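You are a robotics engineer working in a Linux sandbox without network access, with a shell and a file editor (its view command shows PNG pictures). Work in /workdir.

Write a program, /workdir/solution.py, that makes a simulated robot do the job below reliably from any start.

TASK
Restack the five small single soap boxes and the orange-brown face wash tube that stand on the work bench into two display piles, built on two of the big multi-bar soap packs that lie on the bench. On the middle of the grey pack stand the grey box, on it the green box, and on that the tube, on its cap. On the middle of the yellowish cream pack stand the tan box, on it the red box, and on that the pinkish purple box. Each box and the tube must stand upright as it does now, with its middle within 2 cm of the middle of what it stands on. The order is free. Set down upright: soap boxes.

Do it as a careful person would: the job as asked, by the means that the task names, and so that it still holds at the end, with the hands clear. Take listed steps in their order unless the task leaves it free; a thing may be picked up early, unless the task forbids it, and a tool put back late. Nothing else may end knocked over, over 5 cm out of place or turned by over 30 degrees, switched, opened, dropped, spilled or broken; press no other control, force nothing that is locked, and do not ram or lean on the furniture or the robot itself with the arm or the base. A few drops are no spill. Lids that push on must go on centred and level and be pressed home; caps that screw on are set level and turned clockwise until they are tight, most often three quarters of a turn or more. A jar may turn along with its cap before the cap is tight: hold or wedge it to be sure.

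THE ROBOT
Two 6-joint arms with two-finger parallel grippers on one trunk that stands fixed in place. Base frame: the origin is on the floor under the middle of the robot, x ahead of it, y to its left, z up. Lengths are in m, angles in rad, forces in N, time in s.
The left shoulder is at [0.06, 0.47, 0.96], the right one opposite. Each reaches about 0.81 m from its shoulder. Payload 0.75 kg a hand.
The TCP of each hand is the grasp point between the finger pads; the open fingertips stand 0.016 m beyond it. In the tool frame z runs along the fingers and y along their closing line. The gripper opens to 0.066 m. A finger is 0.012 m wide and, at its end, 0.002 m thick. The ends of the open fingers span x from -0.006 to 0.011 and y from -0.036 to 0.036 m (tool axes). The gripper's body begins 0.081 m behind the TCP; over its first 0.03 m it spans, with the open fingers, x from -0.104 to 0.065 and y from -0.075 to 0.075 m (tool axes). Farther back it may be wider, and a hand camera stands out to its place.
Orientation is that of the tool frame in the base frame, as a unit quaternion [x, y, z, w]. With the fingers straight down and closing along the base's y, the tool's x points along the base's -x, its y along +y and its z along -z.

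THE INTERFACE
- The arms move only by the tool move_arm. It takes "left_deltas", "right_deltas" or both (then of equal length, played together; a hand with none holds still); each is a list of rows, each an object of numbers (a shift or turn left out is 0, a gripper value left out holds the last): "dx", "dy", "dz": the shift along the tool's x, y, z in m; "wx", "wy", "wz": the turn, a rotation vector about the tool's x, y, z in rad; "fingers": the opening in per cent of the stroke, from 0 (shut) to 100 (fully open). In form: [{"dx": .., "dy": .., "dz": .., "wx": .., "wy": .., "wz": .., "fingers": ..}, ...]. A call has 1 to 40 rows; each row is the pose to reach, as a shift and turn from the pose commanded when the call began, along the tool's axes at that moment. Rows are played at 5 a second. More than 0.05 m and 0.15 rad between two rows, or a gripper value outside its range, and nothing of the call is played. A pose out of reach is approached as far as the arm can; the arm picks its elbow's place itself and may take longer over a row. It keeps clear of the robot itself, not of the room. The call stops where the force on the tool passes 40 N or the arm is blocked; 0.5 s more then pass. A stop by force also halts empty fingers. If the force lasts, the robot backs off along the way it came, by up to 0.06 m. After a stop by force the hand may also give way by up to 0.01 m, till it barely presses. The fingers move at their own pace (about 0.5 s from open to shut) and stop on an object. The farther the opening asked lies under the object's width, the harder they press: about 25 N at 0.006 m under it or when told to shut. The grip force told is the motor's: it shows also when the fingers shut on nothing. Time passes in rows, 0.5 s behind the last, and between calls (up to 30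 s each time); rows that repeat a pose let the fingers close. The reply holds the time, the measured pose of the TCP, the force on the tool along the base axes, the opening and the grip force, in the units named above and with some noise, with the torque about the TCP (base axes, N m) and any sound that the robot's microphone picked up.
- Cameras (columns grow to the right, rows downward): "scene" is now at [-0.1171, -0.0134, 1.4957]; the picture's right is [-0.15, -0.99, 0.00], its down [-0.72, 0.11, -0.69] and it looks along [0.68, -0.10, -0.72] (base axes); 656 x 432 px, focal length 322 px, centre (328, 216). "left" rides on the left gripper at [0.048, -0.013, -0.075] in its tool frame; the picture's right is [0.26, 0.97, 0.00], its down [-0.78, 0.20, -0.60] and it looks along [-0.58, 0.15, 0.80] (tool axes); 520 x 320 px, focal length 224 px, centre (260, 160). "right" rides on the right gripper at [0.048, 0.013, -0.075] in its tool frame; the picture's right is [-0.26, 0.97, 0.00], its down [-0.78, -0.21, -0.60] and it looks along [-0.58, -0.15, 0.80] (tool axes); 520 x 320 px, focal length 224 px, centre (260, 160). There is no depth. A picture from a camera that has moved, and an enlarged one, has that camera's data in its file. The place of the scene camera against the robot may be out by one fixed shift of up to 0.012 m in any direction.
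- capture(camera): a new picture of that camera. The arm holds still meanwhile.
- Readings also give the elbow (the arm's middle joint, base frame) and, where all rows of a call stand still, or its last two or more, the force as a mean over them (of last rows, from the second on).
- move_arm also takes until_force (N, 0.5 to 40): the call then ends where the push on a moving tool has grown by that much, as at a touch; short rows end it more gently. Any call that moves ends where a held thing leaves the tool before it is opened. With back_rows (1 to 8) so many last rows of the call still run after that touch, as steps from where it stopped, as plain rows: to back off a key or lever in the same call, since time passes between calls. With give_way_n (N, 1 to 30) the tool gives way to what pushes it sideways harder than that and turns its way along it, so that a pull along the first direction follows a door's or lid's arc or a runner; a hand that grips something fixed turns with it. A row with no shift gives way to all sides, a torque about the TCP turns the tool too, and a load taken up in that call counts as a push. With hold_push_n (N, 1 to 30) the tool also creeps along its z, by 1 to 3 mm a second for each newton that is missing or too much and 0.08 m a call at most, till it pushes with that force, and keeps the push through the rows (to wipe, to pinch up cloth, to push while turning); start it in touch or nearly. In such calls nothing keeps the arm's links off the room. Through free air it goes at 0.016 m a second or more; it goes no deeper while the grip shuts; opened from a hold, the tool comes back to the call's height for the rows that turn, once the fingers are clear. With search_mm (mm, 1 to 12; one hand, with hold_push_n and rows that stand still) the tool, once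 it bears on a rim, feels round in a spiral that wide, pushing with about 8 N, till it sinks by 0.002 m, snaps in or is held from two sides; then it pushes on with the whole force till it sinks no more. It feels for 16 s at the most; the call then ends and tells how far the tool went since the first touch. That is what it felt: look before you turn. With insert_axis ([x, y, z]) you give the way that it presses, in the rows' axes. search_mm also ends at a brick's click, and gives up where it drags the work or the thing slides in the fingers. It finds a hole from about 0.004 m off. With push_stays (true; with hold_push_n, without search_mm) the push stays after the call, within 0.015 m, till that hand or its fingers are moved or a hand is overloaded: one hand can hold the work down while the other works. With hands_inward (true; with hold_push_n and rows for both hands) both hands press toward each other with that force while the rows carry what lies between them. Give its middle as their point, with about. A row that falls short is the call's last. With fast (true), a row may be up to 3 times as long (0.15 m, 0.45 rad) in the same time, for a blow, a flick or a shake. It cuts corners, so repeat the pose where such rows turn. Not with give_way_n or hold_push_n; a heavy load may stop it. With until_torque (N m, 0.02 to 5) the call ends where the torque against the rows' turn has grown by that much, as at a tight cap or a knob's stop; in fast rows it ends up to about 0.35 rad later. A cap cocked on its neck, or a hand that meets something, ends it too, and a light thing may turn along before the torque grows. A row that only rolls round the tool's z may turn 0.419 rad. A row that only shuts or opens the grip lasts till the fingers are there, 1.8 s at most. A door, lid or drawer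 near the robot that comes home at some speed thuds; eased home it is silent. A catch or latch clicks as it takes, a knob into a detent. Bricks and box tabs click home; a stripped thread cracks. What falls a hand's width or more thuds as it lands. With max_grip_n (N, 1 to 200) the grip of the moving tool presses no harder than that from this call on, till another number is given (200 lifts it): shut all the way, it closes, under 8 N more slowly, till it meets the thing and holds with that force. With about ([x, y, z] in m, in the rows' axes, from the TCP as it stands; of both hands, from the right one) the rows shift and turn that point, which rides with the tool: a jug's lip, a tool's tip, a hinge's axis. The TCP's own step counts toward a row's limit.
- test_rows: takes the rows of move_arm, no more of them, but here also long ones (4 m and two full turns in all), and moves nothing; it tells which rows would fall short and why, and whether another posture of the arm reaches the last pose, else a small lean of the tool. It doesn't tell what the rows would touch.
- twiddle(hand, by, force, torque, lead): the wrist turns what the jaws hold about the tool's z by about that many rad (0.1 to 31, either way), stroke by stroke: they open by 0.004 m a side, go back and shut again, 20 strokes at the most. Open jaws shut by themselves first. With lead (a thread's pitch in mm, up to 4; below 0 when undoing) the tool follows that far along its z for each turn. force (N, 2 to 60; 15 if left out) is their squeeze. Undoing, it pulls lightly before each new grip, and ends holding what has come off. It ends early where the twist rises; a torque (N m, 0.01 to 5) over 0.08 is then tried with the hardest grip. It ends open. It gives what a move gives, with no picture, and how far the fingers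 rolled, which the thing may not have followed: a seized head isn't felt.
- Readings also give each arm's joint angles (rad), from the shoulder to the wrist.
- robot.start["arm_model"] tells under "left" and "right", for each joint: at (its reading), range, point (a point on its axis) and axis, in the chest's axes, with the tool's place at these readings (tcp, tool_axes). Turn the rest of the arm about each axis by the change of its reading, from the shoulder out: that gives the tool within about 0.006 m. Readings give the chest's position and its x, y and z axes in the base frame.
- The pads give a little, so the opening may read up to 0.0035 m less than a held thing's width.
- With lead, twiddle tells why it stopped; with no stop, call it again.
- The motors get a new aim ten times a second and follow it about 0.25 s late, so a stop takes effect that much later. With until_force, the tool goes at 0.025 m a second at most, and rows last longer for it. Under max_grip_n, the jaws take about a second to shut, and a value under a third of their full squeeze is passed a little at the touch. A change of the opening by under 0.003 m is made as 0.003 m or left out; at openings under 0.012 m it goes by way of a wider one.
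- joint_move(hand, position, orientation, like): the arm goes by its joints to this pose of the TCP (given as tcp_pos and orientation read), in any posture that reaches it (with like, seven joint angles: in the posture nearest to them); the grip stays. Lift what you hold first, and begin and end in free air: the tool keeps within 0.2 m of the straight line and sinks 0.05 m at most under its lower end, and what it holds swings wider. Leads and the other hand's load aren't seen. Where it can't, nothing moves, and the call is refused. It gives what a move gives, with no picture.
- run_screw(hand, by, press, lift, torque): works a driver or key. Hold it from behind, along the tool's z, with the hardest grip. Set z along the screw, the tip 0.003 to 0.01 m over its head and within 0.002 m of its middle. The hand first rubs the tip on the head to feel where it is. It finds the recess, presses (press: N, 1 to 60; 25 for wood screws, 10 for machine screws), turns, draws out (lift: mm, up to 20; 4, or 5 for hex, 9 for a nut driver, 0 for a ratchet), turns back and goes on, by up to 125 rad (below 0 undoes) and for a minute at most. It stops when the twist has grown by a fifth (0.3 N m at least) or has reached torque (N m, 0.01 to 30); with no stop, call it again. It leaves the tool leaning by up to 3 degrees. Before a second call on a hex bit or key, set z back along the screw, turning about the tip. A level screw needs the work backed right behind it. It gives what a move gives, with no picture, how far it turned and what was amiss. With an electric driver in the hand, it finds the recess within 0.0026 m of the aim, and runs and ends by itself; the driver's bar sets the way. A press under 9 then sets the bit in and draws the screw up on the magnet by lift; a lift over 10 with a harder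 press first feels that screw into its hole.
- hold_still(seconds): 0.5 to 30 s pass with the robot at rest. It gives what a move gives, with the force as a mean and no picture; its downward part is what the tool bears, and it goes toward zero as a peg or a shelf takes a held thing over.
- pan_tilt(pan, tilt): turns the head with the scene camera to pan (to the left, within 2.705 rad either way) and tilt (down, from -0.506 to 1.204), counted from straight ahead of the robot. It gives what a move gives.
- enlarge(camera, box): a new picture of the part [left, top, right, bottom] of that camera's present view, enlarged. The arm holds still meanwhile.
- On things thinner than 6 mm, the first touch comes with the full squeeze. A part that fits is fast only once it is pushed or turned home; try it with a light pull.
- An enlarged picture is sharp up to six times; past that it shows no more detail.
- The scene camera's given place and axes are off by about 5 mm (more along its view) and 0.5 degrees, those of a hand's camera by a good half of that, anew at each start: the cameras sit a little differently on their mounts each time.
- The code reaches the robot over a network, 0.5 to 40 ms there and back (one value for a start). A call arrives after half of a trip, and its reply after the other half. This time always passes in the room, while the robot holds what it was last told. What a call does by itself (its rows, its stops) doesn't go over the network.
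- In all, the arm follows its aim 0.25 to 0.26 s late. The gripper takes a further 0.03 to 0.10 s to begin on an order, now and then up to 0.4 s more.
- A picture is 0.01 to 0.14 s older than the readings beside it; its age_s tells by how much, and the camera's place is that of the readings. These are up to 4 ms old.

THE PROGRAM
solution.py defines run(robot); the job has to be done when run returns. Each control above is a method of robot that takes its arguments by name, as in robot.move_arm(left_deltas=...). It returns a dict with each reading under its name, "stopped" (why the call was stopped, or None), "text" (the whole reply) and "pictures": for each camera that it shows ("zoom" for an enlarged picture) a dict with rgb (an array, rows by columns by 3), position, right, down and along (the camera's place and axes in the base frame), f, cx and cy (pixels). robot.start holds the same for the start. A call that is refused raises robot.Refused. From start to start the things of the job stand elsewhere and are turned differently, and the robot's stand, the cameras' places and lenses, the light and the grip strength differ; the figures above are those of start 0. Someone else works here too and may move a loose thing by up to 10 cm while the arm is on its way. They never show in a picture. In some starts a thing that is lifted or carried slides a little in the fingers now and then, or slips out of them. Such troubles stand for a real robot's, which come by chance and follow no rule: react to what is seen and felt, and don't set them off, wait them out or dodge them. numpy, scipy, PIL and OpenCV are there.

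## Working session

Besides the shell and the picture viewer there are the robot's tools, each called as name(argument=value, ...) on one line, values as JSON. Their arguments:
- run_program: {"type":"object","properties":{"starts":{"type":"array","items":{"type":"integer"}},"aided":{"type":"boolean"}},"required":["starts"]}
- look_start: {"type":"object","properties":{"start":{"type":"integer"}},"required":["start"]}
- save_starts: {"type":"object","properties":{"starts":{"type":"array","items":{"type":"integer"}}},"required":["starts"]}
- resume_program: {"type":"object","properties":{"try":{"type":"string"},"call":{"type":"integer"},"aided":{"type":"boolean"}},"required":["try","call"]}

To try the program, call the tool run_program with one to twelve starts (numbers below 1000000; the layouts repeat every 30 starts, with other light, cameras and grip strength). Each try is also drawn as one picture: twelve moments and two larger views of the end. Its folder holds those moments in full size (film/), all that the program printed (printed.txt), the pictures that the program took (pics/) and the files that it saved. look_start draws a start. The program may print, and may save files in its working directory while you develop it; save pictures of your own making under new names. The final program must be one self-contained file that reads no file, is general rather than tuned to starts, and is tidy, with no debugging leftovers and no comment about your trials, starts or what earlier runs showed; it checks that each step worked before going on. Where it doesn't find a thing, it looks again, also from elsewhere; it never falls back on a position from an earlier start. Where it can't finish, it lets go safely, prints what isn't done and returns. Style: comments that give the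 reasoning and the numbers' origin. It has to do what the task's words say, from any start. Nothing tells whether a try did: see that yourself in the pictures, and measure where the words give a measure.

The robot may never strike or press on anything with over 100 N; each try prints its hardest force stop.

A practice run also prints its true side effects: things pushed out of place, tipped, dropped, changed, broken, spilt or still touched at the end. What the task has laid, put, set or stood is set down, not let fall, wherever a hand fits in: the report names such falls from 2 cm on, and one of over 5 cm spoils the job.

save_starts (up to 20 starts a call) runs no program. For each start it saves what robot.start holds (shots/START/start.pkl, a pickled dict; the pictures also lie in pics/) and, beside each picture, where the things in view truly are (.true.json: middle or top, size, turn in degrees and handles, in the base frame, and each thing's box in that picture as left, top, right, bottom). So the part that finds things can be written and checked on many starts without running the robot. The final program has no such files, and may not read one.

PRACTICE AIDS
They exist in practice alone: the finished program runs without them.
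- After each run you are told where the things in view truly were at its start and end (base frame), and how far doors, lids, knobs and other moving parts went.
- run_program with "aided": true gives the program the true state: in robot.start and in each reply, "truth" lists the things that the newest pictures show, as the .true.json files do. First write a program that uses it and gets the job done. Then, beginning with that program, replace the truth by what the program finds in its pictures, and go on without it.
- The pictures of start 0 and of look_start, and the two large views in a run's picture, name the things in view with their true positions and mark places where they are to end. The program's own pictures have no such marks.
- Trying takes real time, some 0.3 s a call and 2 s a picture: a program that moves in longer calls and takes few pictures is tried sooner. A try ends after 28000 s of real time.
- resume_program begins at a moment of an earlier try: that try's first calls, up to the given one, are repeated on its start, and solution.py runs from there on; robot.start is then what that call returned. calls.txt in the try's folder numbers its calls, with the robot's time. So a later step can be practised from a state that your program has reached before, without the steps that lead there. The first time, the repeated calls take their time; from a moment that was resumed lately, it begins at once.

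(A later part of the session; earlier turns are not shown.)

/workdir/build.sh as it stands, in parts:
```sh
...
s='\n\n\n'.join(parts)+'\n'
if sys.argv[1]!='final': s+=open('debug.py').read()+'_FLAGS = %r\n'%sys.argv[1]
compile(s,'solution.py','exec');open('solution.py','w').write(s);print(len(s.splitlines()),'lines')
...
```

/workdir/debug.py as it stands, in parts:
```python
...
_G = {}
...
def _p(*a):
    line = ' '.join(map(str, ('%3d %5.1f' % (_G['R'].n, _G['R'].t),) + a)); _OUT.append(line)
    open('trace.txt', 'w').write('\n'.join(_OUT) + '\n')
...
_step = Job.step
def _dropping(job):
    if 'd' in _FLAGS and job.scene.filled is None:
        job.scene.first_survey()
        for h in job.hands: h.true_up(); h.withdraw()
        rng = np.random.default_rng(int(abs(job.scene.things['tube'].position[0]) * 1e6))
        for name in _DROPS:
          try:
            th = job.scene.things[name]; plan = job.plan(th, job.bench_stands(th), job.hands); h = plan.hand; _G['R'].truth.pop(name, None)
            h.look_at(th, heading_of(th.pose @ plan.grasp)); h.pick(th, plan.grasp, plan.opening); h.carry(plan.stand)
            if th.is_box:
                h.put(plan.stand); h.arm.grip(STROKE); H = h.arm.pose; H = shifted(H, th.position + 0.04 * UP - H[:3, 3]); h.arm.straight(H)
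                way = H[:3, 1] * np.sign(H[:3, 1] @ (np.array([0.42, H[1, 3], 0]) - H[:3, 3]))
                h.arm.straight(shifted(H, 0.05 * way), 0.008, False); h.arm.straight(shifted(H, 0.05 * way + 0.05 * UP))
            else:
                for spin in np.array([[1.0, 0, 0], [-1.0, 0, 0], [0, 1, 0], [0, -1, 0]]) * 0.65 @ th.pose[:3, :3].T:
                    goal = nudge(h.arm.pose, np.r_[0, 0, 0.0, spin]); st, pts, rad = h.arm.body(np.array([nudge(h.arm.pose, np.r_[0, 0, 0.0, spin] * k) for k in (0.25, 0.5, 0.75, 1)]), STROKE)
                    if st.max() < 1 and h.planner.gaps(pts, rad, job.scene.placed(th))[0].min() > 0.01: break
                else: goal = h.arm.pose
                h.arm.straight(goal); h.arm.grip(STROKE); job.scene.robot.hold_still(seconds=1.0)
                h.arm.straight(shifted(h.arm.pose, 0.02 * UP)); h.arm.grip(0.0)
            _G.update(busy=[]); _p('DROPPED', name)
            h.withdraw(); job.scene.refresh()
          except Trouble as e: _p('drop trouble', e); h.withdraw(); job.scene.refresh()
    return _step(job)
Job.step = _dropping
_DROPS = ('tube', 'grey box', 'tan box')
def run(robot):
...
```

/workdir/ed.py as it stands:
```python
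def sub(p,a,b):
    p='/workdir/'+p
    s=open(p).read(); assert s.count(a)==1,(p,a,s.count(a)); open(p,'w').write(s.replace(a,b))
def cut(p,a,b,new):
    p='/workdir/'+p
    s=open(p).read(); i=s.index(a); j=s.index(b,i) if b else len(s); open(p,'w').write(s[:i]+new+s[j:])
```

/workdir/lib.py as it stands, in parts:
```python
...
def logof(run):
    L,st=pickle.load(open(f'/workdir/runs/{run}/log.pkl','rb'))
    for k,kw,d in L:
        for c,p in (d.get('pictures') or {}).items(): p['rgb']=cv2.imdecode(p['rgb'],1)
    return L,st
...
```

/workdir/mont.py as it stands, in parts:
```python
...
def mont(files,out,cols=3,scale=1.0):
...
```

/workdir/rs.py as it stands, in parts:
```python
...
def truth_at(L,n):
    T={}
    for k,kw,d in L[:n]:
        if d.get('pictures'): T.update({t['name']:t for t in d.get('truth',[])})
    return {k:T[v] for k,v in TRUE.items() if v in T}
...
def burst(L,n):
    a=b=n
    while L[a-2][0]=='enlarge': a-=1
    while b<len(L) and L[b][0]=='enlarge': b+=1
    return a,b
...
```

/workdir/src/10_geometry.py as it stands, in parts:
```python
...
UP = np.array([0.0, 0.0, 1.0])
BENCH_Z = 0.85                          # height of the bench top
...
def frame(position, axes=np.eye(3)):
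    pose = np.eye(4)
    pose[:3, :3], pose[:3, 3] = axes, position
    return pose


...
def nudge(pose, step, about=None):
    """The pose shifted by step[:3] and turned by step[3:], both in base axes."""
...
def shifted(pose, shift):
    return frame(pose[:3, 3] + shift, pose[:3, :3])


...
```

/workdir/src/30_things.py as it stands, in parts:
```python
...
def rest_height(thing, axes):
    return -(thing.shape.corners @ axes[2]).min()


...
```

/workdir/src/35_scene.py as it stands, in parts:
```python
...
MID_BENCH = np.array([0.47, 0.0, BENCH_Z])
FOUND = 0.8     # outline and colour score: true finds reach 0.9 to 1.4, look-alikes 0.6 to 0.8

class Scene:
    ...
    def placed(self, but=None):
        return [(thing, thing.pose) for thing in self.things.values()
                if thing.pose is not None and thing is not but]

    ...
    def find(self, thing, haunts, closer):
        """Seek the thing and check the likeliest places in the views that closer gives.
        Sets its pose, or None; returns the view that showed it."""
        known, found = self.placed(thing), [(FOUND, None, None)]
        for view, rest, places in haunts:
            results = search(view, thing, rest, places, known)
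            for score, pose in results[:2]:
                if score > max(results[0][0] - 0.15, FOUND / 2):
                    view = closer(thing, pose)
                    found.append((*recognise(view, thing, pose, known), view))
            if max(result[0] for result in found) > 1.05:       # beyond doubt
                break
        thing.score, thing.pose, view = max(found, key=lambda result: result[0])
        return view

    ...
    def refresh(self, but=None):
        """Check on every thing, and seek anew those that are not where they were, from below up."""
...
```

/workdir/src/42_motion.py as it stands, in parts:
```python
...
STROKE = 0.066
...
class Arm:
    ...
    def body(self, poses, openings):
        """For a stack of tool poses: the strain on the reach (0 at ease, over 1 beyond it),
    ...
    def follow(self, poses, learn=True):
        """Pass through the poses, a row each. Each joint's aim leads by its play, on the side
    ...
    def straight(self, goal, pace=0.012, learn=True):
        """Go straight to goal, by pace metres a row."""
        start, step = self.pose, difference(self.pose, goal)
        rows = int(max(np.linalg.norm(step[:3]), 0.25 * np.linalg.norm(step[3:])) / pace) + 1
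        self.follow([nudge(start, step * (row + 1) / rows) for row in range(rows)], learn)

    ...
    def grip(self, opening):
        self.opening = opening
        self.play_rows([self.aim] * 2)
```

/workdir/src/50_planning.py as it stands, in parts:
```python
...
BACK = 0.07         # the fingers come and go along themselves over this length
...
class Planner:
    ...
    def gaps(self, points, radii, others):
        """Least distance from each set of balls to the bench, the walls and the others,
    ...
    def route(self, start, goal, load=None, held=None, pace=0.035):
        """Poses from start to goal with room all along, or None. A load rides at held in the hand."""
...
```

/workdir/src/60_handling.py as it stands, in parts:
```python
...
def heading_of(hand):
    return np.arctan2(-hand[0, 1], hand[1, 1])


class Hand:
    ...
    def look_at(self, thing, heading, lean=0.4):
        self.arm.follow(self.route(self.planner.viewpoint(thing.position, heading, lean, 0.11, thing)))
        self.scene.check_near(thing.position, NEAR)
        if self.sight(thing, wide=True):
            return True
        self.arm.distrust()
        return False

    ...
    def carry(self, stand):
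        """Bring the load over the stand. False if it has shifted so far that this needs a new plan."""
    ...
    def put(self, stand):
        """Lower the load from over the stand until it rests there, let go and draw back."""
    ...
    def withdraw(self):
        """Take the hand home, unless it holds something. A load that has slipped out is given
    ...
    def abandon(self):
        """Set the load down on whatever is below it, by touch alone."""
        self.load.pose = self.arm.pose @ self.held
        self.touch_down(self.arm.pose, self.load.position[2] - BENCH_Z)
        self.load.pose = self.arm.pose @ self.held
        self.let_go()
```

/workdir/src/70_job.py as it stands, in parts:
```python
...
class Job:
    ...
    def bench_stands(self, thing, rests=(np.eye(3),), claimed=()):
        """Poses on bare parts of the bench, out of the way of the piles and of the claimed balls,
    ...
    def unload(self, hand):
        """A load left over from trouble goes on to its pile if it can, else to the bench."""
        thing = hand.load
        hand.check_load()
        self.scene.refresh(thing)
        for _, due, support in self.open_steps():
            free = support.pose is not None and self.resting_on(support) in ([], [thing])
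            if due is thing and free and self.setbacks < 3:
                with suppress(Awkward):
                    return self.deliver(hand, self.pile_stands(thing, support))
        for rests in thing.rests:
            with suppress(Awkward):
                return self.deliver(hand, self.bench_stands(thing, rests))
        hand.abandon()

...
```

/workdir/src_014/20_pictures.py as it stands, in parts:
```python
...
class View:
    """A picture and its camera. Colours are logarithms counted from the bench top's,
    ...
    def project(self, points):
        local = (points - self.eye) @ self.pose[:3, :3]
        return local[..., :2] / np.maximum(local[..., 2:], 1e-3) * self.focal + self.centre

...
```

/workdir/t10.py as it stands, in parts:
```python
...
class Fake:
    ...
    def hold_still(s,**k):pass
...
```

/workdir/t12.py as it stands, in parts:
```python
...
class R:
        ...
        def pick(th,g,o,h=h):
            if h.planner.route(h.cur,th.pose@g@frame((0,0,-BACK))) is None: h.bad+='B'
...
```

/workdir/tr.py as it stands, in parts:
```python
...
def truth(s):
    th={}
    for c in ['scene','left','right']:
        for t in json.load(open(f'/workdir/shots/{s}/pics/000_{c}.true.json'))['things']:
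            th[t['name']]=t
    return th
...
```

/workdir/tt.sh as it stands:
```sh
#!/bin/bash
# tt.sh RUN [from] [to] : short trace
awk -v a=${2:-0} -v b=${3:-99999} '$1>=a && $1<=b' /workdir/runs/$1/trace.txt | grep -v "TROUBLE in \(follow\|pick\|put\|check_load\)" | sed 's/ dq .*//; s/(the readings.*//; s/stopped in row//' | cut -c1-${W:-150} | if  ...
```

```bash
cd /workdir; export OMP_NUM_THREADS=1 OPENBLAS_NUM_THREADS=1; python - <<'E'
from ed import *
sub('src/35_scene.py','> 1.05:       # beyond doubt','> 1.1:        # beyond doubt')
sub('src/35_scene.py','FOUND = 0.8     # outline and colour score: true finds reach 0.9 to 1.4, look-alikes 0.6 to 0.8','FOUND = 0.78    # score for outline, colours and print: true finds reach 0.8 to 1.8, look-alikes 0.5 to 0.75')
sub('src/70_job.py','''        """A load left over from trouble goes on to its pile if it can, else to the bench."""
        thing = hand.load
''','''        """A load left over from trouble goes on to its pile if it can, else to the bench.
        If that has failed too, it is over a bare place by now, and is set down by touch."""
        thing = hand.load
        if self.setbacks > 4:
            return hand.abandon()
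''')
cut('debug.py','          try:\n','    return _step(job)','''          try:
            th = job.scene.things[name]; st = job.bench_stands(th); st = st[0], st[1] + 10 * np.abs(np.abs(st[0][:, 1, 3]) - 0.35)
            plan = job.plan(th, st, job.hands); h = plan.hand; _G['R'].truth.pop(name, None)
            if h is None: continue
            h.look_at(th, heading_of(th.pose @ plan.grasp)); h.pick(th, plan.grasp, plan.opening); h.carry(plan.stand)
            best = None
            for yaw in rng.permutation(12) * np.pi / 6:
              for spin in np.array([[1.0, 0, 0], [-1.0, 0, 0]] + [[0, 1, 0], [0, -1, 0]] * th.is_tube) * (0.75 if th.is_box else 0.5):
                stand = nudge(plan.stand, np.r_[0, 0, 0, 0, 0, yaw]); P = nudge(stand, np.r_[0, 0, 0, stand[:3, :3] @ spin]); P[2, 3] = BENCH_Z + rest_height(th, P[:3, :3]) + 0.012
                goal = P @ np.linalg.inv(h.held); st, pts, rad = h.arm.body(np.array([goal, shifted(goal, 0.04 * UP), goal @ frame((0, 0, -BACK))]), STROKE)
                if best is None and st.max() < 0.8 and h.planner.gaps(pts, rad, job.scene.placed(th))[0].min() > 0.006 and h.planner.route(h.arm.pose, shifted(goal, 0.04 * UP), th, h.held) is not None: best = goal
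            if best is None: h.put(plan.stand)
            else:
                h.arm.follow(h.route(shifted(best, 0.04 * UP))); h.arm.straight(best); h.arm.grip(STROKE); h.load = None
                h.arm.straight(h.arm.pose @ frame((0, 0, -0.09))); job.scene.robot.hold_still(seconds=1.0)
            _G.update(busy=[]); _p('DROPPED', name); th.pose = shifted(plan.stand, 0 * UP)
            h.withdraw(); job.scene.refresh()
          except Trouble as e: _p('drop trouble', e); h.withdraw(); job.scene.refresh()
''')
sub('debug.py',"_DROPS = ('tube', 'grey box', 'tan box')","_DROPS = ('tan box', 'grey box', 'tube')")
E
./build.sh xd; python t10.py | cut -c1-150
```

```text
1985 lines
0 score [1.4, 1.28, 1.3, 1.17, 1.2, 1.24, 1.13, 1.24] err z -0.4 tilt 0.04 max 0.4 [-0.86, 0.67] 10s
1 score [1.48, 1.32, 1.34, 1.21, 1.28, 1.05, 1.16, 1.27] err z 0.5 tilt 0.12 max 1.0 [-0.73, 0.79] 9s
2 score [1.44, 1.1, 1.21, 1.23, 1.18, 1.05, 0.98, 1.1] err z 0.3 tilt 0.13 max 0.6 [-0.83, 0.69] 10s
3 score [1.49, 1.32, 1.37, 1.3, 1.24, 1.1, 1.19, 1.25] err z -0.1 tilt 0.07 max 0.8 [-0.73, 0.79] 11s
4 score [1.48, 1.12, 1.32, 1.24, 1.32, 1.25, 1.17, 1.3] err z 0.3 tilt 0.14 max 0.9 [-0.83, 0.69] 9s
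5 score [1.46, 1.28, 1.25, 1.32, 1.22, 1.16, 1.22, 1.29] err z -1.0 tilt 0.22 max 1.4 [-0.83, 0.7] 9s
6 score [1.46, 1.32, 1.22, 1.07, 1.04, 1.12, 1.24, 1.37] err z -0.3 tilt 0.11 max 0.6 [-0.83, 0.71] 9s
7 score [1.42, 1.27, 1.3, 1.19, 1.2, 1.04, 1.03, 1.36] err z 0.4 tilt 0.10 max 0.8 [-0.82, 0.72] 9s
8 score [1.49, 1.27, 1.26, 1.23, 1.35, 0.93, 1.12, 1.19] err z -0.7 tilt 0.08 max 0.9 [-0.88, 0.64] 8s
9 score [1.46, 1.34, 1.41, 1.31, 1.42, 1.2, 1.11, 1.3] err z 1.0 tilt 0.08 max 0.7 [-0.77, 0.75] 8s
10 score [1.39, 1.2, 1.25, 1.22, 1.25, 1.08, 1.19, 1.32] err z -0.6 tilt 0.19 max 0.5 [-0.69, 0.84] 9s
11 score [1.48, 1.27, 1.38, 1.37, 1.04, 1.1, 1.19, 1.21] err z 0.3 tilt 0.11 max 0.9 [-0.78, 0.74] 8s
```

run_program(starts=[36,39,42,44], aided=true)

```text
start 36: the program ran to its end; ended at 1105 s after 1073 calls; force stops 0; side effects: night box tipped; picture: runs/016_start36/film.png
truly, at the start (base frame, m): menthol soap box middle [0.346, 0.163, 0.882], turned 90.0 degrees; dusty rose soap pack middle [0.54, 0.15, 0.879], turned 142.0 degrees; shea soap box middle [0.354, -0.096, 0.882], turned 90.0 degrees; dusty lemon soap pack middle [0.465, -0.083, 0.878], turned -35.0 degrees; aloe soap box middle [0.43, 0.189, 0.882], turned 90.0 degrees; tulsi soap box middle [0.365, -0.331, 0.882], turned 90.0 degrees; honey soap box middle [0.457, -0.426, 0.882], turned 90.0 degrees; clay face wash tube middle [0.513, 0.37, 0.935], turned -134.0 degrees
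truly, at the end (base frame, m): menthol soap box middle [0.551, 0.146, 0.941], turned 117.0 degrees; dusty rose soap pack middle [0.548, 0.147, 0.879], turned 146.0 degrees; shea soap box middle [0.469, -0.082, 0.938], turned -35.0 degrees; dusty lemon soap pack middle [0.465, -0.083, 0.878], turned -35.0 degrees; aloe soap box middle [0.555, 0.146, 1.005], turned -63.0 degrees; tulsi soap box middle [0.47, -0.082, 1.002], turned 62.0 degrees; honey soap box middle [0.473, -0.08, 1.066], turned -110.0 degrees; clay face wash tube middle [0.553, 0.146, 1.122], turned 8.0 degrees
truly, parts that move: stamp's sprung foot slides from 0 (shut) to 12 (open) mm: -0 at the start, -0 to -0 on the way, -0 at the end; scan key slides from 0 (shut) to 2 (open) mm: -0 at the start, -0 to -0 on the way, -0 at the end; print key slides from 0 (shut) to 2 (open) mm: -0 at the start, -0 to -0 on the way, -0 at the end; spray bottle trigger turns from 0 (shut) to 20 (open) degrees: -0 at the start, -0 to -0 on the way, -0 at the end; kitchen scale tare button slides from 0 (shut) to 2 (open) mm: -0 at the start, -0 to -0 on the way, -0 at the end; top pedestal drawer slides from 0 (shut) to 455 (open) mm: 0 at the start, 0 to 0 on the way, 0 at the end
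Trouble: the right arm fell short (stopped in row 5 (right hand): the held thing left the tool; the commanded pose is now the measured one).
Trouble: the grey box is no longer where it was.
Trouble: the grey box is no longer where it was.
Trouble: the tube is no longer where it was.
Trouble: no camera shows how the grey box is held.
Both piles stand.

start 39: the program ran to its end; ended at 863 s after 692 calls; force stops 0; side effects: ice box tipped; night box tipped; clay tube tipped; clay tube was dropped, not set down; picture: runs/016_start39/film.png
truly, at the start (base frame, m): menthol soap box middle [0.463, 0.02, 0.882], turned 90.0 degrees; dusty rose soap pack middle [0.444, 0.153, 0.879], turned 7.0 degrees; shea soap box middle [0.394, -0.071, 0.882], turned 90.0 degrees; dusty lemon soap pack middle [0.502, -0.137, 0.878], turned 165.0 degrees; aloe soap box middle [0.342, 0.218, 0.882], turned 90.0 degrees; tulsi soap box middle [0.361, -0.282, 0.882], turned 90.0 degrees; honey soap box middle [0.507, -0.362, 0.882], turned 90.0 degrees; clay face wash tube middle [0.445, 0.452, 0.935], turned 172.0 degrees; shelf care card middle [0.62, -0.27, 0.85], turned -90.0 degrees; sticky herbal soap pack middle [0.68, -0.08, 0.878], turned 90.0 degrees
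truly, at the end (base frame, m): menthol soap box middle [0.538, 0.336, 0.868], turned 127.0 degrees; dusty rose soap pack middle [0.444, 0.153, 0.879], turned 7.0 degrees; shea soap box middle [0.506, -0.138, 0.938], turned 7.0 degrees; dusty lemon soap pack middle [0.502, -0.137, 0.878], turned 165.0 degrees; aloe soap box middle [0.342, 0.218, 0.882], turned 90.0 degrees; tulsi soap box middle [0.507, -0.137, 1.002], turned -150.0 degrees; honey soap box middle [0.508, -0.136, 1.066], turned -143.0 degrees; clay face wash tube middle [0.451, 0.383, 0.887], turned 60.0 degrees
truly, parts that move: stamp's sprung foot slides from 0 (shut) to 12 (open) mm: -0 at the start, -0 to -0 on the way, -0 at the end; label printer lid turns from 0 (shut) to 105 (open) degrees: -0 at the start, -0 to -0 on the way, -0 at the end; top pedestal drawer slides from 0 (shut) to 455 (open) mm: 0 at the start, 0 to 0 on the way, 0 at the end; spray bottle trigger turns from 0 (shut) to 20 (open) degrees: -0 at the start, -0 to -0 on the way, -0 at the end; scan key slides from 0 (shut) to 2 (open) mm: -0 at the start, -0 to -0 on the way, -0 at the end; print key slides from 0 (shut) to 2 (open) mm: -0 at the start, -0 to -0 on the way, -0 at the end; kitchen scale tare button slides from 0 (shut) to 2 (open) mm: -0 at the start, -0 to -0 on the way, -0 at the end
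Trouble: the tube is no longer where it was.
Trouble: the tube is no longer where it was.
Trouble: the tube is no longer where it was.
Trouble: the tube is no longer where it was.
Trouble: the tube is no longer where it was.
Trouble: the tube is no longer where it was.
Trouble: the tube is no longer where it was.
Not done: the grey box is not seen to stand on the grey pack.
Not done: the green box is not seen to stand on the grey box.
Not done: the tube is not seen to stand on the green box.

start 42: the program ran to its end; ended at 719 s after 615 calls; force stops 0; side effects: none; picture: runs/016_start42/film.png
truly, at the start (base frame, m): menthol soap box middle [0.427, 0.17, 0.882], turned 90.0 degrees; dusty rose soap pack middle [0.532, 0.174, 0.879], turned -157.0 degrees; shea soap box middle [0.346, -0.061, 0.882], turned 90.0 degrees; dusty lemon soap pack middle [0.514, -0.081, 0.878], turned 47.0 degrees; aloe soap box middle [0.316, 0.168, 0.882], turned 90.0 degrees; tulsi soap box middle [0.419, -0.353, 0.882], turned 90.0 degrees; honey soap box middle [0.516, -0.305, 0.882], turned 90.0 degrees; clay face wash tube middle [0.425, 0.358, 0.935], turned 74.0 degrees
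truly, at the end (base frame, m): menthol soap box middle [0.531, 0.172, 0.941], turned 173.0 degrees; dusty rose soap pack middle [0.532, 0.174, 0.879], turned -157.0 degrees; shea soap box middle [0.514, -0.08, 0.938], turned 145.0 degrees; dusty lemon soap pack middle [0.514, -0.081, 0.878], turned 47.0 degrees; aloe soap box middle [0.532, 0.172, 1.005], turned -7.0 degrees; tulsi soap box middle [0.516, -0.078, 1.002], turned 85.0 degrees; honey soap box middle [0.519, -0.078, 1.066], turned 62.0 degrees; clay face wash tube middle [0.536, 0.173, 1.122], turned -174.0 degrees
truly, parts that move: stamp's sprung foot slides from 0 (shut) to 12 (open) mm: -0 at the start, -0 to -0 on the way, -0 at the end; print key slides from 0 (shut) to 2 (open) mm: -0 at the start, -0 to -0 on the way, -0 at the end; scan key slides from 0 (shut) to 2 (open) mm: -0 at the start, -0 to -0 on the way, -0 at the end; spray bottle trigger turns from 0 (shut) to 20 (open) degrees: -0 at the start, -0 to -0 on the way, -0 at the end; kitchen scale tare button slides from 0 (shut) to 2 (open) mm: -0 at the start, -0 to -0 on the way, -0 at the end; top pedestal drawer slides from 0 (shut) to 455 (open) mm: 0 at the start, 0 to 0 on the way, 0 at the end
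Both piles stand.

start 44: the program ran to its end; ended at 605 s after 583 calls; force stops 0; side effects: none; picture: runs/016_start44/film.png
truly, at the start (base frame, m): menthol soap box middle [0.399, 0.17, 0.882], turned 90.0 degrees; dusty rose soap pack middle [0.491, 0.131, 0.879], turned -10.0 degrees; shea soap box middle [0.372, -0.119, 0.882], turned 90.0 degrees; dusty lemon soap pack middle [0.483, -0.113, 0.878], turned -84.0 degrees; aloe soap box middle [0.34, 0.306, 0.882], turned 90.0 degrees; tulsi soap box middle [0.319, -0.183, 0.882], turned 90.0 degrees; honey soap box middle [0.495, -0.38, 0.882], turned 90.0 degrees; clay face wash tube middle [0.451, 0.512, 0.935], turned 121.0 degrees; shelf care card middle [0.62, -0.22, 0.85], turned -90.0 degrees
truly, at the end (base frame, m): menthol soap box middle [0.49, 0.132, 0.941], turned -10.0 degrees; dusty rose soap pack middle [0.491, 0.131, 0.879], turned -10.0 degrees; shea soap box middle [0.487, -0.11, 0.938], turned 67.0 degrees; dusty lemon soap pack middle [0.483, -0.113, 0.878], turned -84.0 degrees; aloe soap box middle [0.49, 0.132, 1.005], turned 171.0 degrees; tulsi soap box middle [0.49, -0.109, 1.002], turned 66.0 degrees; honey soap box middle [0.492, -0.109, 1.066], turned 66.0 degrees; clay face wash tube middle [0.493, 0.132, 1.122], turned 175.0 degrees
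truly, parts that move: stamp's sprung foot slides from 0 (shut) to 12 (open) mm: -0 at the start, -0 to -0 on the way, -0 at the end; label printer lid turns from 0 (shut) to 105 (open) degrees: -0 at the start, -0 to -0 on the way, -0 at the end; top pedestal drawer slides from 0 (shut) to 455 (open) mm: 0 at the start, 0 to 0 on the way, 0 at the end; scan key slides from 0 (shut) to 2 (open) mm: -0 at the start, -0 to -0 on the way, -0 at the end; kitchen scale tare button slides from 0 (shut) to 2 (open) mm: -0 at the start, -0 to -0 on the way, -0 at the end; print key slides from 0 (shut) to 2 (open) mm: -0 at the start, -0 to -0 on the way, -0 at the end
Both piles stand.
```

```bash
cd /workdir; for s in 36 39; do W=150 ./tt.sh 016_start$s | grep -v "still .* b[01]\.[5-9]. a[0-9] "; echo; done
```

```text
 51  68.8 PICK left tan box lean 30 head -90 [18.  0.  0.] 0.066
 74 100.5 DROPPED tan box
 77 105.3 !! truth: tan box moved [0.387, 0.357, 0.935] -> [0.403, 0.385, 0.868] yaw 89.0->160.0 tilt 90
 79 105.3   still tan box b0.06 a90 err [-12.6 -28.5  13.7] tilt 90/0.0
106 105.3   find tan box 1.09 err [-2.7 -0.8  0.2] tilt 90/90.0 [0.403, 0.385, 0.868] 90
110 126.9 PICK left grey box lean 15 head -90 [0. 0. 0.] 0.055
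129 154.3 DROPPED grey box
132 158.9 !! truth: grey box moved [0.361, 0.277, 0.929] -> [0.374, 0.304, 0.868] yaw 59.0->155.0 tilt 90
139 158.9   still grey box b0.04 a114 err [-13.6 -27.5  13.7] tilt 90/0.0
156 158.9   find grey box 1.25 err [-2.9 -0.1  0.2] tilt 90/90.0 [0.374, 0.304, 0.868] 90
159 172.2   still tube b1.16 a6 err [-1.5  1.2 -0. ] tilt 0/0.0
161 172.2 PICK left tube lean 68 head 47 [0. 0. 5.] 0.066
183 214.1 DROPPED tube
186 221.3 !! truth: tube moved [0.509, 0.357, 1.045] -> [0.499, 0.319, 0.866] yaw 120.0->-36.0 tilt 95
190 221.3   still tube b-0.02 a101 err [11.4 37.5 69. ] tilt 95/0.0
209 221.3   find tube 0.99 err [-2.8 -0.6  1.3] tilt 95/95.4 [0.499, 0.319, 0.866] 95
220 221.3 plan grey box -> grey box 21.8 168
220 221.3 plan tan box -> tan box 16.8 168
225 250.9 PICK left tan box lean 15 head -20 [-18.  -8.   0.] 0.066
248 282.7 PUT [520.  520.  894.7]
273 299.1 plan grey box -> grey box 17.2 168
273 299.1 plan tan box -> tan box 5.6 48
276 314.9 PICK left tan box lean 8 head -119 [ 0.  0. 12.] 0.066
293 339.5 PUT [474.8 -79.2 937.5]
320 359.0 plan grey box -> grey box 18.5 168
320 359.0 plan red box -> red box 2.6 48
324 376.0 PICK right red box lean 52 head -90 [0. 0. 0.] 0.066
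338 389.9 !! stopped  5 (right hand): the held thing left the tool; the commanded pose is now the measured one
339 390.6 SAYS Trouble: the right arm fell short ( 5 (right hand): the held thing left the tool; the commanded pose is now the measured one).
354 398.4   find red box 1.91 err [ 1.9 -0.9 -0.3] tilt 0/0.0 [0.364, -0.34, 0.882] 0
354 398.4 plan grey box -> grey box 18.5 168
354 398.4 plan red box -> red box 2.8 48
358 415.3 PICK right red box lean 30 head 90 [0. 0. 0.] 0.066
376 432.8 PUT [ 478.3  -79.8 1001.5]
404 451.6 plan grey box -> grey box 18.5 168
404 451.6 plan purple box -> purple box 0.8 48
407 468.5 PICK right purple box lean 53 head -90 [0. 0. 0.] 0.066
425 489.1 PUT [ 480.1  -78.1 1065.5]
460 514.5 plan grey box -> grey box 18.5 168
465 527.7 PICK left grey box lean 15 head -25 [18. -8.  0.] 0.066
489 562.5 PUT [400.  440.  894.7]
521 588.6 plan grey box -> grey box 4.4 48
525 596.2 PICK left grey box lean 15 head 121 [0. 0. 0.] 0.066
546 622.5 PUT [548.5 153.5 940.5]
572 647.2   still grey box b0.31 a90 err [-2.1  2.  -0.5] tilt 0/0.0
595 647.2   find grey box 0.90 err [ 0.7  1.4 -1.3] tilt 0/0.0 [0.541, 0.148, 0.941] 0
595 647.2 plan green box -> green box 0.6 48
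600 667.0   still grey box b0.46 a90 err [ 0.7  1.4 -1.3] tilt 0/0.0
601 667.0 PICK left green box lean 38 head -90 [0. 0. 0.] 0.066
606 671.6   still grey box b0.48 a90 err [ 0.7  1.4 -1.3] tilt 0/0.0
621 684.5   still grey box b0.45 a90 err [ 0.7  1.4 -1.3] tilt 0/0.0
621 684.5 PUT [ 551.3  152.9 1003.7]
629 688.9   still grey box b0.12 a58 err [ 0.7  1.4 -1.3] tilt 0/0.0
629 688.9 SAYS Trouble: the grey box is no longer where it was.
637 688.9   still grey box b0.13 a57 err [ 0.7  1.4 -1.3] tilt 0/0.0
659 688.9   find grey box 0.78  [0.541, 0.148, 0.941] 0
661 710.1 !! truth: grey box moved [0.541, 0.148, 0.941] -> [0.531, 0.15, 0.941] yaw -67.0->-77.0 tilt 0
664 712.8 PUT [400.  440.  881.7]
703 733.0   find grey box 1.02 err [ 1.   1.3 -1.3] tilt 0/0.0 [0.531, 0.15, 0.941] 0
703 733.0 plan green box -> green box 0.8 48
707 748.5 PICK left green box lean 45 head 30 [0. 0. 0.] 0.066
725 768.5   still grey box b0.47 a89 err [ 1.   1.3 -1.3] tilt 0/0.0
725 768.5 PUT [ 541.6  154.8 1003.7]
734 773.7   still grey box b0.16 a57 err [ 1.   1.3 -1.3] tilt 0/0.0
734 773.7 SAYS Trouble: the grey box is no longer where it was.
742 773.7   still grey box b0.21 a58 err [ 1.   1.3 -1.3] tilt 0/0.0
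764 773.7   find grey box 0.78  [0.531, 0.15, 0.941] 0
766 793.0 !! truth: grey box moved [0.531, 0.15, 0.941] -> [0.442, 0.187, 0.868] yaw -77.0->-107.0 tilt 90
766 793.0 !! truth: tube moved [0.499, 0.319, 0.866] -> [0.503, 0.32, 0.866] yaw -36.0->-45.0 tilt 95
769 795.6   still tube b0.07 a75 err [-6.8 -1.6  1.3] tilt 95/95.4
769 795.6 SAYS Trouble: the tube is no longer where it was.
774 795.6   still tube b0.11 a75 err [-6.8 -1.6  1.3] tilt 95/95.4
789 795.6   find tube 0.78  [0.503, 0.32, 0.866] 95
799 795.6   find grey box 1.11 err [-0.5  0.1  0.2] tilt 90/90.0 [0.442, 0.187, 0.868] 90
801 817.7 PUT [400.  440.  881.7]
836 837.2   find tube 0.78  [0.503, 0.32, 0.866] 95
838 847.9   find tube 0.82 err [-4.2 -0.3  1.3] tilt 95/95.4 [0.503, 0.32, 0.866] 95
840 856.6 plan grey box -> grey box 32.0 168
845 868.5 PICK left grey box lean 22 head -107 [ 0. -8.  0.] 0.066
863 888.6 !! truth: grey pack moved [0.54, 0.15, 0.879] -> [0.548, 0.147, 0.879] yaw 142.0->146.0 tilt 0
871 904.4 SAYS Trouble: no camera shows how the grey box is held.
878 904.4   still tube b0.27 a1 err [-4.3  0.8  1.3] tilt 95/95.4
880 904.4   still grey pack b0.47 a199 err [-3.3  1.3  0. ] tilt 0/0.0
887 921.3 PUT [520.  560.  894.7]
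914 944.4   still grey box b0.45 a114 err [-4.6 -3.5 -0.3] tilt 90/90.0
923 944.4   find grey box 1.45 err [-3.4  0.9 -0.3] tilt 90/90.0 [0.515, 0.56, 0.895] 90
923 944.4 plan grey box -> grey box 4.4 48
926 954.0 PICK left grey box lean 15 head -119 [0. 0. 0.] 0.066
944 975.7 PUT [556.7 150.3 940.5]
975 998.4 plan green box -> green box 0.5 48
979 1006.4 PICK left green box lean 52 head -120 [0. 0. 0.] 0.066
997 1025.6 PUT [ 560.1  150.6 1004.5]
1025 1043.6 plan tube -> tube 8.6 48
1028 1051.7 PICK left tube lean 13 head -137 [  0.  -6. -12.] 0.066
1046 1079.3 PUT [ 564.2  150.4 1121.5]
1073 1103.8 SAYS Both piles stand.
1073 1103.8 real 1597 s, cpu 357 s, pictures 724, mem 983

 51  67.1 PICK right tan box lean 15 head 90 [0. 0. 0.] 0.066
 74 106.2 DROPPED tan box
 77 112.9 !! truth: tan box moved [0.396, -0.435, 0.94] -> [0.423, -0.447, 0.868] yaw 120.0->-115.0 tilt 90
 79 112.9   still tan box b-0.01 a38 err [-27.7   9.5  13.7] tilt 90/0.0
107 112.9   find tan box 1.00 err [1.2 0.3 0.2] tilt 90/90.0 [0.423, -0.447, 0.868] 90
111 133.0 PICK left grey box lean 23 head -90 [ 0.  0. 12.] 0.066
135 169.9 DROPPED grey box
138 176.1 !! truth: grey box moved [0.517, 0.321, 0.937] -> [0.535, 0.338, 0.868] yaw 60.0->126.0 tilt 90
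145 176.1   still grey box b0.02 a114 err [-19.7 -15.5  13.7] tilt 90/0.0
158 176.1   find grey box 1.07 err [-1.1 -0.3  0.2] tilt 90/90.0 [0.535, 0.338, 0.868] 90
162 189.7 PICK left tube lean 60 head 82 [  0.   0. -12.] 0.066
164 194.0   still tube b1.31 a5 err [-0.5  0.1 -0. ] tilt 0/0.0
165 194.0   still grey box b0.39 a2 err [-1.2 -0.3  0.2] tilt 90/90.0
185 229.8 DROPPED tube
188 233.9 !! truth: grey box moved [0.535, 0.338, 0.868] -> [0.538, 0.336, 0.868] yaw 126.0->127.0 tilt 90
188 233.9 !! truth: tube moved [0.396, 0.401, 0.99] -> [0.451, 0.383, 0.887] yaw 30.0->60.0 tilt 80
192 233.9   still tube b-0.10 a77 err [-55.7  19.5  48. ] tilt 80/0.0
210 233.9   find tube 0.78  [0.451, 0.383, 0.887] 80
232 233.9   find tube 0.78  [0.451, 0.383, 0.887] 80
234 252.9   find tube 0.95 err [ 14.   -9.1 -19.7] tilt 80/95.4 [0.451, 0.383, 0.887] 80
236 263.0 plan grey box -> grey box 61.2 168
236 263.0 plan tan box -> tan box 16.9 168
240 282.8   MISS tan box [0.0 0.0 0.0|0.0 0.0 0.0] tan x0.43/57 red x0.00/0 purpx0.96/111 creak0.33/37
244 287.0   MISS tan box [0.0 0.0 0.0|0.0 0.0 0.0] tan x0.31/57 red x0.22/0 purpx0.92/15 creak0.06/0
248 292.5 PICK right tan box lean 15 head 66 [-18.   8.   0.] 0.066
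271 328.9 PUT [ 370.  -520.   894.7]
290 346.2   still tube b0.22 a55 err [ 14.   -9.1 -19.7] tilt 80/95.4
308 346.2   find tube 0.78  [0.451, 0.383, 0.887] 80
310 358.5   find tube 0.82 err [ -5.5  -0.4 -19.7] tilt 80/95.4 [0.451, 0.383, 0.887] 80
312 371.2 plan grey box -> grey box 26.5 168
312 371.2 plan tan box -> tan box 5.2 48
315 385.6 PICK right tan box lean 15 head 120 [0. 0. 0.] 0.066
332 409.7 PUT [ 506.5 -139.7  937.5]
352 428.4   still tube b0.21 a60 err [ -5.5  -0.4 -19.7] tilt 80/95.4
370 428.4   find tube 0.78  [0.451, 0.383, 0.887] 80
372 440.8   find tube 1.11 err [ -3.7  -1.4 -19.7] tilt 80/95.4 [0.451, 0.383, 0.887] 80
374 449.6 plan grey box -> grey box 27.5 168
374 449.6 plan red box -> red box 1.5 48
377 465.7 PICK right red box lean 23 head -90 [0. 0. 0.] 0.066
394 484.5 PUT [ 511.1 -140.4 1001.5]
419 505.4   still tube b0.23 a59 err [ -3.7  -1.4 -19.7] tilt 80/95.4
436 505.4   find tube 0.78  [0.451, 0.383, 0.887] 80
438 517.7   find tube 1.12 err [ -4.2  -1.3 -19.7] tilt 80/95.4 [0.451, 0.383, 0.887] 80
440 527.6 plan grey box -> grey box 27.2 168
440 527.6 plan purple box -> purple box 15.0 48
443 551.3 PICK right purple box lean 30 head -90 [18.  0.  0.] 0.066
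461 571.3 PUT [ 512.4 -140.6 1065.5]
483 588.2   still tube b0.23 a59 err [ -4.2  -1.3 -19.7] tilt 80/95.4
501 588.2   find tube 0.78  [0.451, 0.383, 0.887] 80
503 600.6   find tube 1.12 err [ -3.9  -1.1 -19.7] tilt 80/95.4 [0.451, 0.383, 0.887] 80
505 609.1 plan grey box -> grey box 27.3 168
507 622.9   still tube b0.23 a57 err [ -3.9  -1.1 -19.7] tilt 80/95.4
507 622.9 SAYS Trouble: the tube is no longer where it was.
514 627.8   still tube b0.21 a58 err [ -3.9  -1.1 -19.7] tilt 80/95.4
517 627.8   still grey box b0.59 a82 err [-1.4  0.4  0.2] tilt 90/90.0
532 627.8   find tube 0.78  [0.451, 0.383, 0.887] 80
534 640.2   find tube 1.11 err [ -3.6  -1.1 -19.7] tilt 80/95.4 [0.451, 0.383, 0.887] 80
536 649.7 plan grey box -> grey box 30.5 168
538 661.8   still tube b0.23 a58 err [ -3.6  -1.1 -19.7] tilt 80/95.4
538 661.8 SAYS Trouble: the tube is no longer where it was.
545 666.7   still tube b0.21 a58 err [ -3.6  -1.1 -19.7] tilt 80/95.4
562 666.7   find tube 0.78  [0.451, 0.383, 0.887] 80
564 679.6   find tube 1.12 err [ -3.7  -1.3 -19.7] tilt 80/95.4 [0.451, 0.383, 0.887] 80
566 689.6 plan grey box -> grey box 33.4 168
568 702.5   still tube b0.24 a61 err [ -3.7  -1.3 -19.7] tilt 80/95.4
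568 702.5 SAYS Trouble: the tube is no longer where it was.
575 707.3   still tube b0.23 a61 err [ -3.7  -1.3 -19.7] tilt 80/95.4
593 707.3   find tube 0.78  [0.451, 0.383, 0.887] 80
595 719.3   find tube 1.10 err [ -3.9  -1.4 -19.7] tilt 80/95.4 [0.451, 0.383, 0.887] 80
597 728.7 plan grey box -> grey box 36.4 168
599 741.5   still tube b0.24 a61 err [ -3.9  -1.4 -19.7] tilt 80/95.4
599 741.5 SAYS Trouble: the tube is no longer where it was.
606 746.5   still tube b0.22 a59 err [ -3.9  -1.4 -19.7] tilt 80/95.4
624 746.5   find tube 0.78  [0.451, 0.383, 0.887] 80
626 759.9   find tube 1.10 err [ -3.9  -1.5 -19.7] tilt 80/95.4 [0.451, 0.383, 0.887] 80
628 768.3 plan grey box -> grey box 39.4 168
630 780.7   still tube b0.24 a60 err [ -3.9  -1.5 -19.7] tilt 80/95.4
630 780.7 SAYS Trouble: the tube is no longer where it was.
637 785.6   still tube b0.23 a61 err [ -3.9  -1.5 -19.7] tilt 80/95.4
654 785.6   find tube 0.78  [0.451, 0.383, 0.887] 80
656 797.9   find tube 1.11 err [ -3.8  -1.4 -19.7] tilt 80/95.4 [0.451, 0.383, 0.887] 80
658 806.4 plan grey box -> grey box 42.4 168
660 821.1   still tube b0.24 a61 err [ -3.8  -1.4 -19.7] tilt 80/95.4
660 821.1 SAYS Trouble: the tube is no longer where it was.
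667 826.0   still tube b0.24 a60 err [ -3.8  -1.4 -19.7] tilt 80/95.4
684 826.0   find tube 0.78  [0.451, 0.383, 0.887] 80
686 837.6   find tube 1.11 err [ -3.9  -1.4 -19.7] tilt 80/95.4 [0.451, 0.383, 0.887] 80
688 845.9 plan grey box -> grey box 45.4 168
690 857.9   still tube b0.24 a61 err [ -3.9  -1.4 -19.7] tilt 80/95.4
690 857.9 SAYS Trouble: the tube is no longer where it was.
692 862.9 SAYS Not done: the grey box is not seen to stand on the grey pack.
692 862.9 SAYS Not done: the green box is not seen to stand on the grey box.
692 862.9 SAYS Not done: the tube is not seen to stand on the green box.
692 862.9 real 1269 s, cpu 360 s, pictures 488, mem 947
```

```bash
cd /workdir; for s in 42 44; do W=150 ./tt.sh 016_start$s | grep -v "plan\|PUT"; echo; done
```

```text
 49  69.0 PICK right tan box lean 15 head 90 [0. 0. 0.] 0.066
 72 102.4 DROPPED tan box
 75 108.1 !! truth: tan box moved [0.399, -0.204, 0.936] -> [0.369, -0.189, 0.868] yaw 150.0->66.0 tilt 90
 77 108.1   still tan box b0.04 a57 err [ 28.5 -14.4  13.7] tilt 90/0.0
102 108.1   find tan box 1.39 err [-0.8 -0.3  0.2] tilt 90/90.0 [0.369, -0.189, 0.868] 90
107 127.6 PICK left grey box lean 15 head 90 [0. 0. 0.] 0.066
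131 173.3 DROPPED grey box
134 181.2 !! truth: grey box moved [0.425, 0.518, 0.937] -> [0.429, 0.55, 0.868] yaw -120.0->175.0 tilt 90
141 181.2   still grey box b0.05 a56 err [ -1.5 -33.4  13.7] tilt 90/0.0
149 181.2   find grey box 0.99 err [2.  0.6 0.2] tilt 90/90.0 [0.429, 0.55, 0.868] 90
152 192.3 PICK left tube lean 75 head 74 [0. 0. 5.] 0.066
173 229.9 DROPPED tube
176 236.1 !! truth: tube moved [0.425, 0.36, 0.991] -> [0.395, 0.417, 0.866] yaw -60.0->17.0 tilt 95
180 236.1   still tube b-0.11 a109 err [ 32.5 -60.4  69. ] tilt 95/0.0
190 236.1   find tube 0.91 err [-3.3 -1.1  1.3] tilt 95/95.4 [0.395, 0.417, 0.866] 95
205 267.4 PICK left grey box lean 15 head 174 [-18.  -8.   0.] 0.066
255 326.5   still grey box b0.18 a114 err [17.5 -1.4 -0.3] tilt 90/90.0
262 326.5   find grey box 1.34 err [ 2.4  0.5 -0.3] tilt 90/90.0 [0.5, 0.558, 0.895] 90
265 344.9 PICK left grey box lean 15 head -120 [0. 0. 0.] 0.066
315 410.6 PICK left green box lean 23 head 90 [0. 0. 0.] 0.066
344 437.5   still grey box b0.39 a83 err [ 1.9 -0.1 -0.5] tilt 0/0.0
360 449.6   still grey box b0.56 a82 err [ 1.3 -0.2 -0.5] tilt 0/0.0
366 465.8 PICK right tan box lean 15 head 66 [18. -8.  0.] 0.066
410 515.4   still grey box b0.55 a82 err [ 1.4 -0.2 -0.5] tilt 0/0.0
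416 526.5 PICK left tan box lean 15 head 179 [18.  0.  0.] 0.066
455 565.3   still grey box b0.55 a82 err [ 1.4 -0.2 -0.5] tilt 0/0.0
462 573.0 PICK right red box lean 53 head 90 [0. 0. 0.] 0.066
509 613.9   still grey box b0.55 a82 err [ 1.3 -0.2 -0.5] tilt 0/0.0
515 621.0 PICK right purple box lean 45 head 90 [0. 0. 0.] 0.066
563 661.5   still grey box b0.55 a82 err [ 1.3 -0.2 -0.5] tilt 0/0.0
569 668.9 PICK left tube lean 13 head 107 [  0.  -6. -12.] 0.066
588 696.6   still grey box b0.55 a82 err [ 1.3 -0.2 -0.5] tilt 0/0.0
597 704.2   still grey box b0.54 a82 err [ 1.3 -0.2 -0.5] tilt 0/0.0
612 717.7   still grey box b0.55 a82 err [ 1.4 -0.2 -0.5] tilt 0/0.0
615 717.7 SAYS Both piles stand.
615 717.7 real 968 s, cpu 170 s, pictures 370, mem 854

 54  64.8 PICK left grey box lean 15 head -90 [0. 0. 0.] 0.055
 76  95.5 DROPPED grey box
 79 100.6 !! truth: grey box moved [0.481, 0.365, 0.938] -> [0.462, 0.342, 0.868] yaw 30.0->143.0 tilt 90
 86 100.6   still grey box b0.02 a33 err [16.4 21.8 13.7] tilt 90/0.0
100 100.6   find grey box 1.07 err [-0.3  0.   0.2] tilt 90/90.0 [0.462, 0.342, 0.868] 90
103 114.5 PICK left tube lean 75 head -58 [0. 0. 5.] 0.066
122 146.2 DROPPED tube
125 152.4 !! truth: tube moved [0.451, 0.523, 0.99] -> [0.432, 0.48, 0.866] yaw 118.0->-179.0 tilt 95
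129 152.4   still tube b-0.12 a81 err [16.4 43.8 69. ] tilt 95/0.0
140 152.4   find tube 0.78  [0.432, 0.48, 0.866] 95
155 152.4   find tube 0.78  [0.432, 0.48, 0.866] 95
157 164.7   find tube 0.90 err [-0.3 -0.4  1.3] tilt 95/95.4 [0.432, 0.48, 0.866] 95
164 192.1 PICK left grey box lean 23 head -37 [ 0. -8.  0.] 0.066
209 242.1   still grey box b0.35 a11 err [ 0.4 -2.2 -0.3] tilt 90/90.0
226 242.1   find grey box 1.11 err [ 0.1 -0.4 -0.3] tilt 90/90.0 [0.358, 0.006, 0.895] 90
230 263.3 PICK left grey box lean 15 head 179 [0. 0. 0.] 0.066
284 326.6 PICK left green box lean 23 head -90 [0. 0. 0.] 0.066
301 345.6   still grey box b0.56 a56 err [-0.2 -0.8 -0.5] tilt 0/0.0
334 376.9 PICK right red box lean 15 head 90 [-18.   0.   0.] 0.066
384 426.1 PICK right tan box lean 22 head 90 [-18.   0.  12.] 0.055
433 468.8 PICK right red box lean 30 head 120 [0. 0. 0.] 0.066
484 513.6 PICK right purple box lean 38 head 90 [0. 0. 0.] 0.066
536 558.5 PICK left tube lean 13 head -85 [  0.  -6. -12.] 0.066
583 603.7 SAYS Both piles stand.
583 603.7 real 861 s, cpu 156 s, pictures 368, mem 751
```

```bash
cd /workdir; export OMP_NUM_THREADS=1 OPENBLAS_NUM_THREADS=1; for s in 36 39 42 44; do grep END runs/016_start$s/trace.txt | grep -o "'[a-z ]*': (\[[^]]*\], [0-9]*)" | awk '{printf "%s %s %s; ", $1,$2,$NF}'; echo; done
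cat > t37.py <<'E'
from rs import *
ims=[]
for run,n,name in (('016_start36',106,'tan box'),('016_start36',156,'grey box'),('016_start39',107,'tan box'),('016_start39',158,'grey box'),('016_start42',102,'tan box'),('016_start42',149,'grey box'),('016_start36',572,'grey box'),('016_start36',1073,'tan box'),('016_start39',690,'tan box'),('016_start44',140,'tube'),('016_start36',789,'tube'),('016_start39',210,'tube')):
    L,_=logof(run);a,b=burst(L,n if L[n-1][0]=='enlarge' else n-3);T=truth_at(L,b);c=np.array(T[name]['centre'])
    best=min([L[i-1][2]['pictures']['zoom'] for i in range(a,b+1)],key=lambda p:np.linalg.norm(View(p,white=np.zeros(3,np.float32)).project(c)-[328,216])+(p['f']<1000)*999)
    u=np.clip(View(best,white=np.zeros(3,np.float32)).project(c),[200,140],[456,292]).astype(int);ims.append((255*(best['rgb'][u[1]-140:u[1]+140,u[0]-200:u[0]+200]/255)**.7).astype(np.uint8))
mont(ims,'pics/a.png',3,1.0)
E
python t37.py
```

```text
'grey pack': 0); 'cream pack': 0); 'tan box': 180); 'red box': 0); 'purple box': 0); 'grey box': 0); 'green box': 0); 'tube': ([0.553, 0); 
'grey pack': 0); 'cream pack': 0); 'green box': 0); 'grey box': 90); 'tube': ([0.451, 80); 'tan box': 180); 'red box': 0); 'purple box': 0); 
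'grey pack': 0); 'cream pack': 0); 'grey box': 0); 'green box': 0); 'tan box': 0); 'red box': 0); 'purple box': 0); 'tube': ([0.536, 0); 
'grey pack': 0); 'cream pack': 0); 'grey box': 0); 'green box': 0); 'tan box': 0); 'red box': 0); 'purple box': 0); 'tube': ([0.493, 0); 
```

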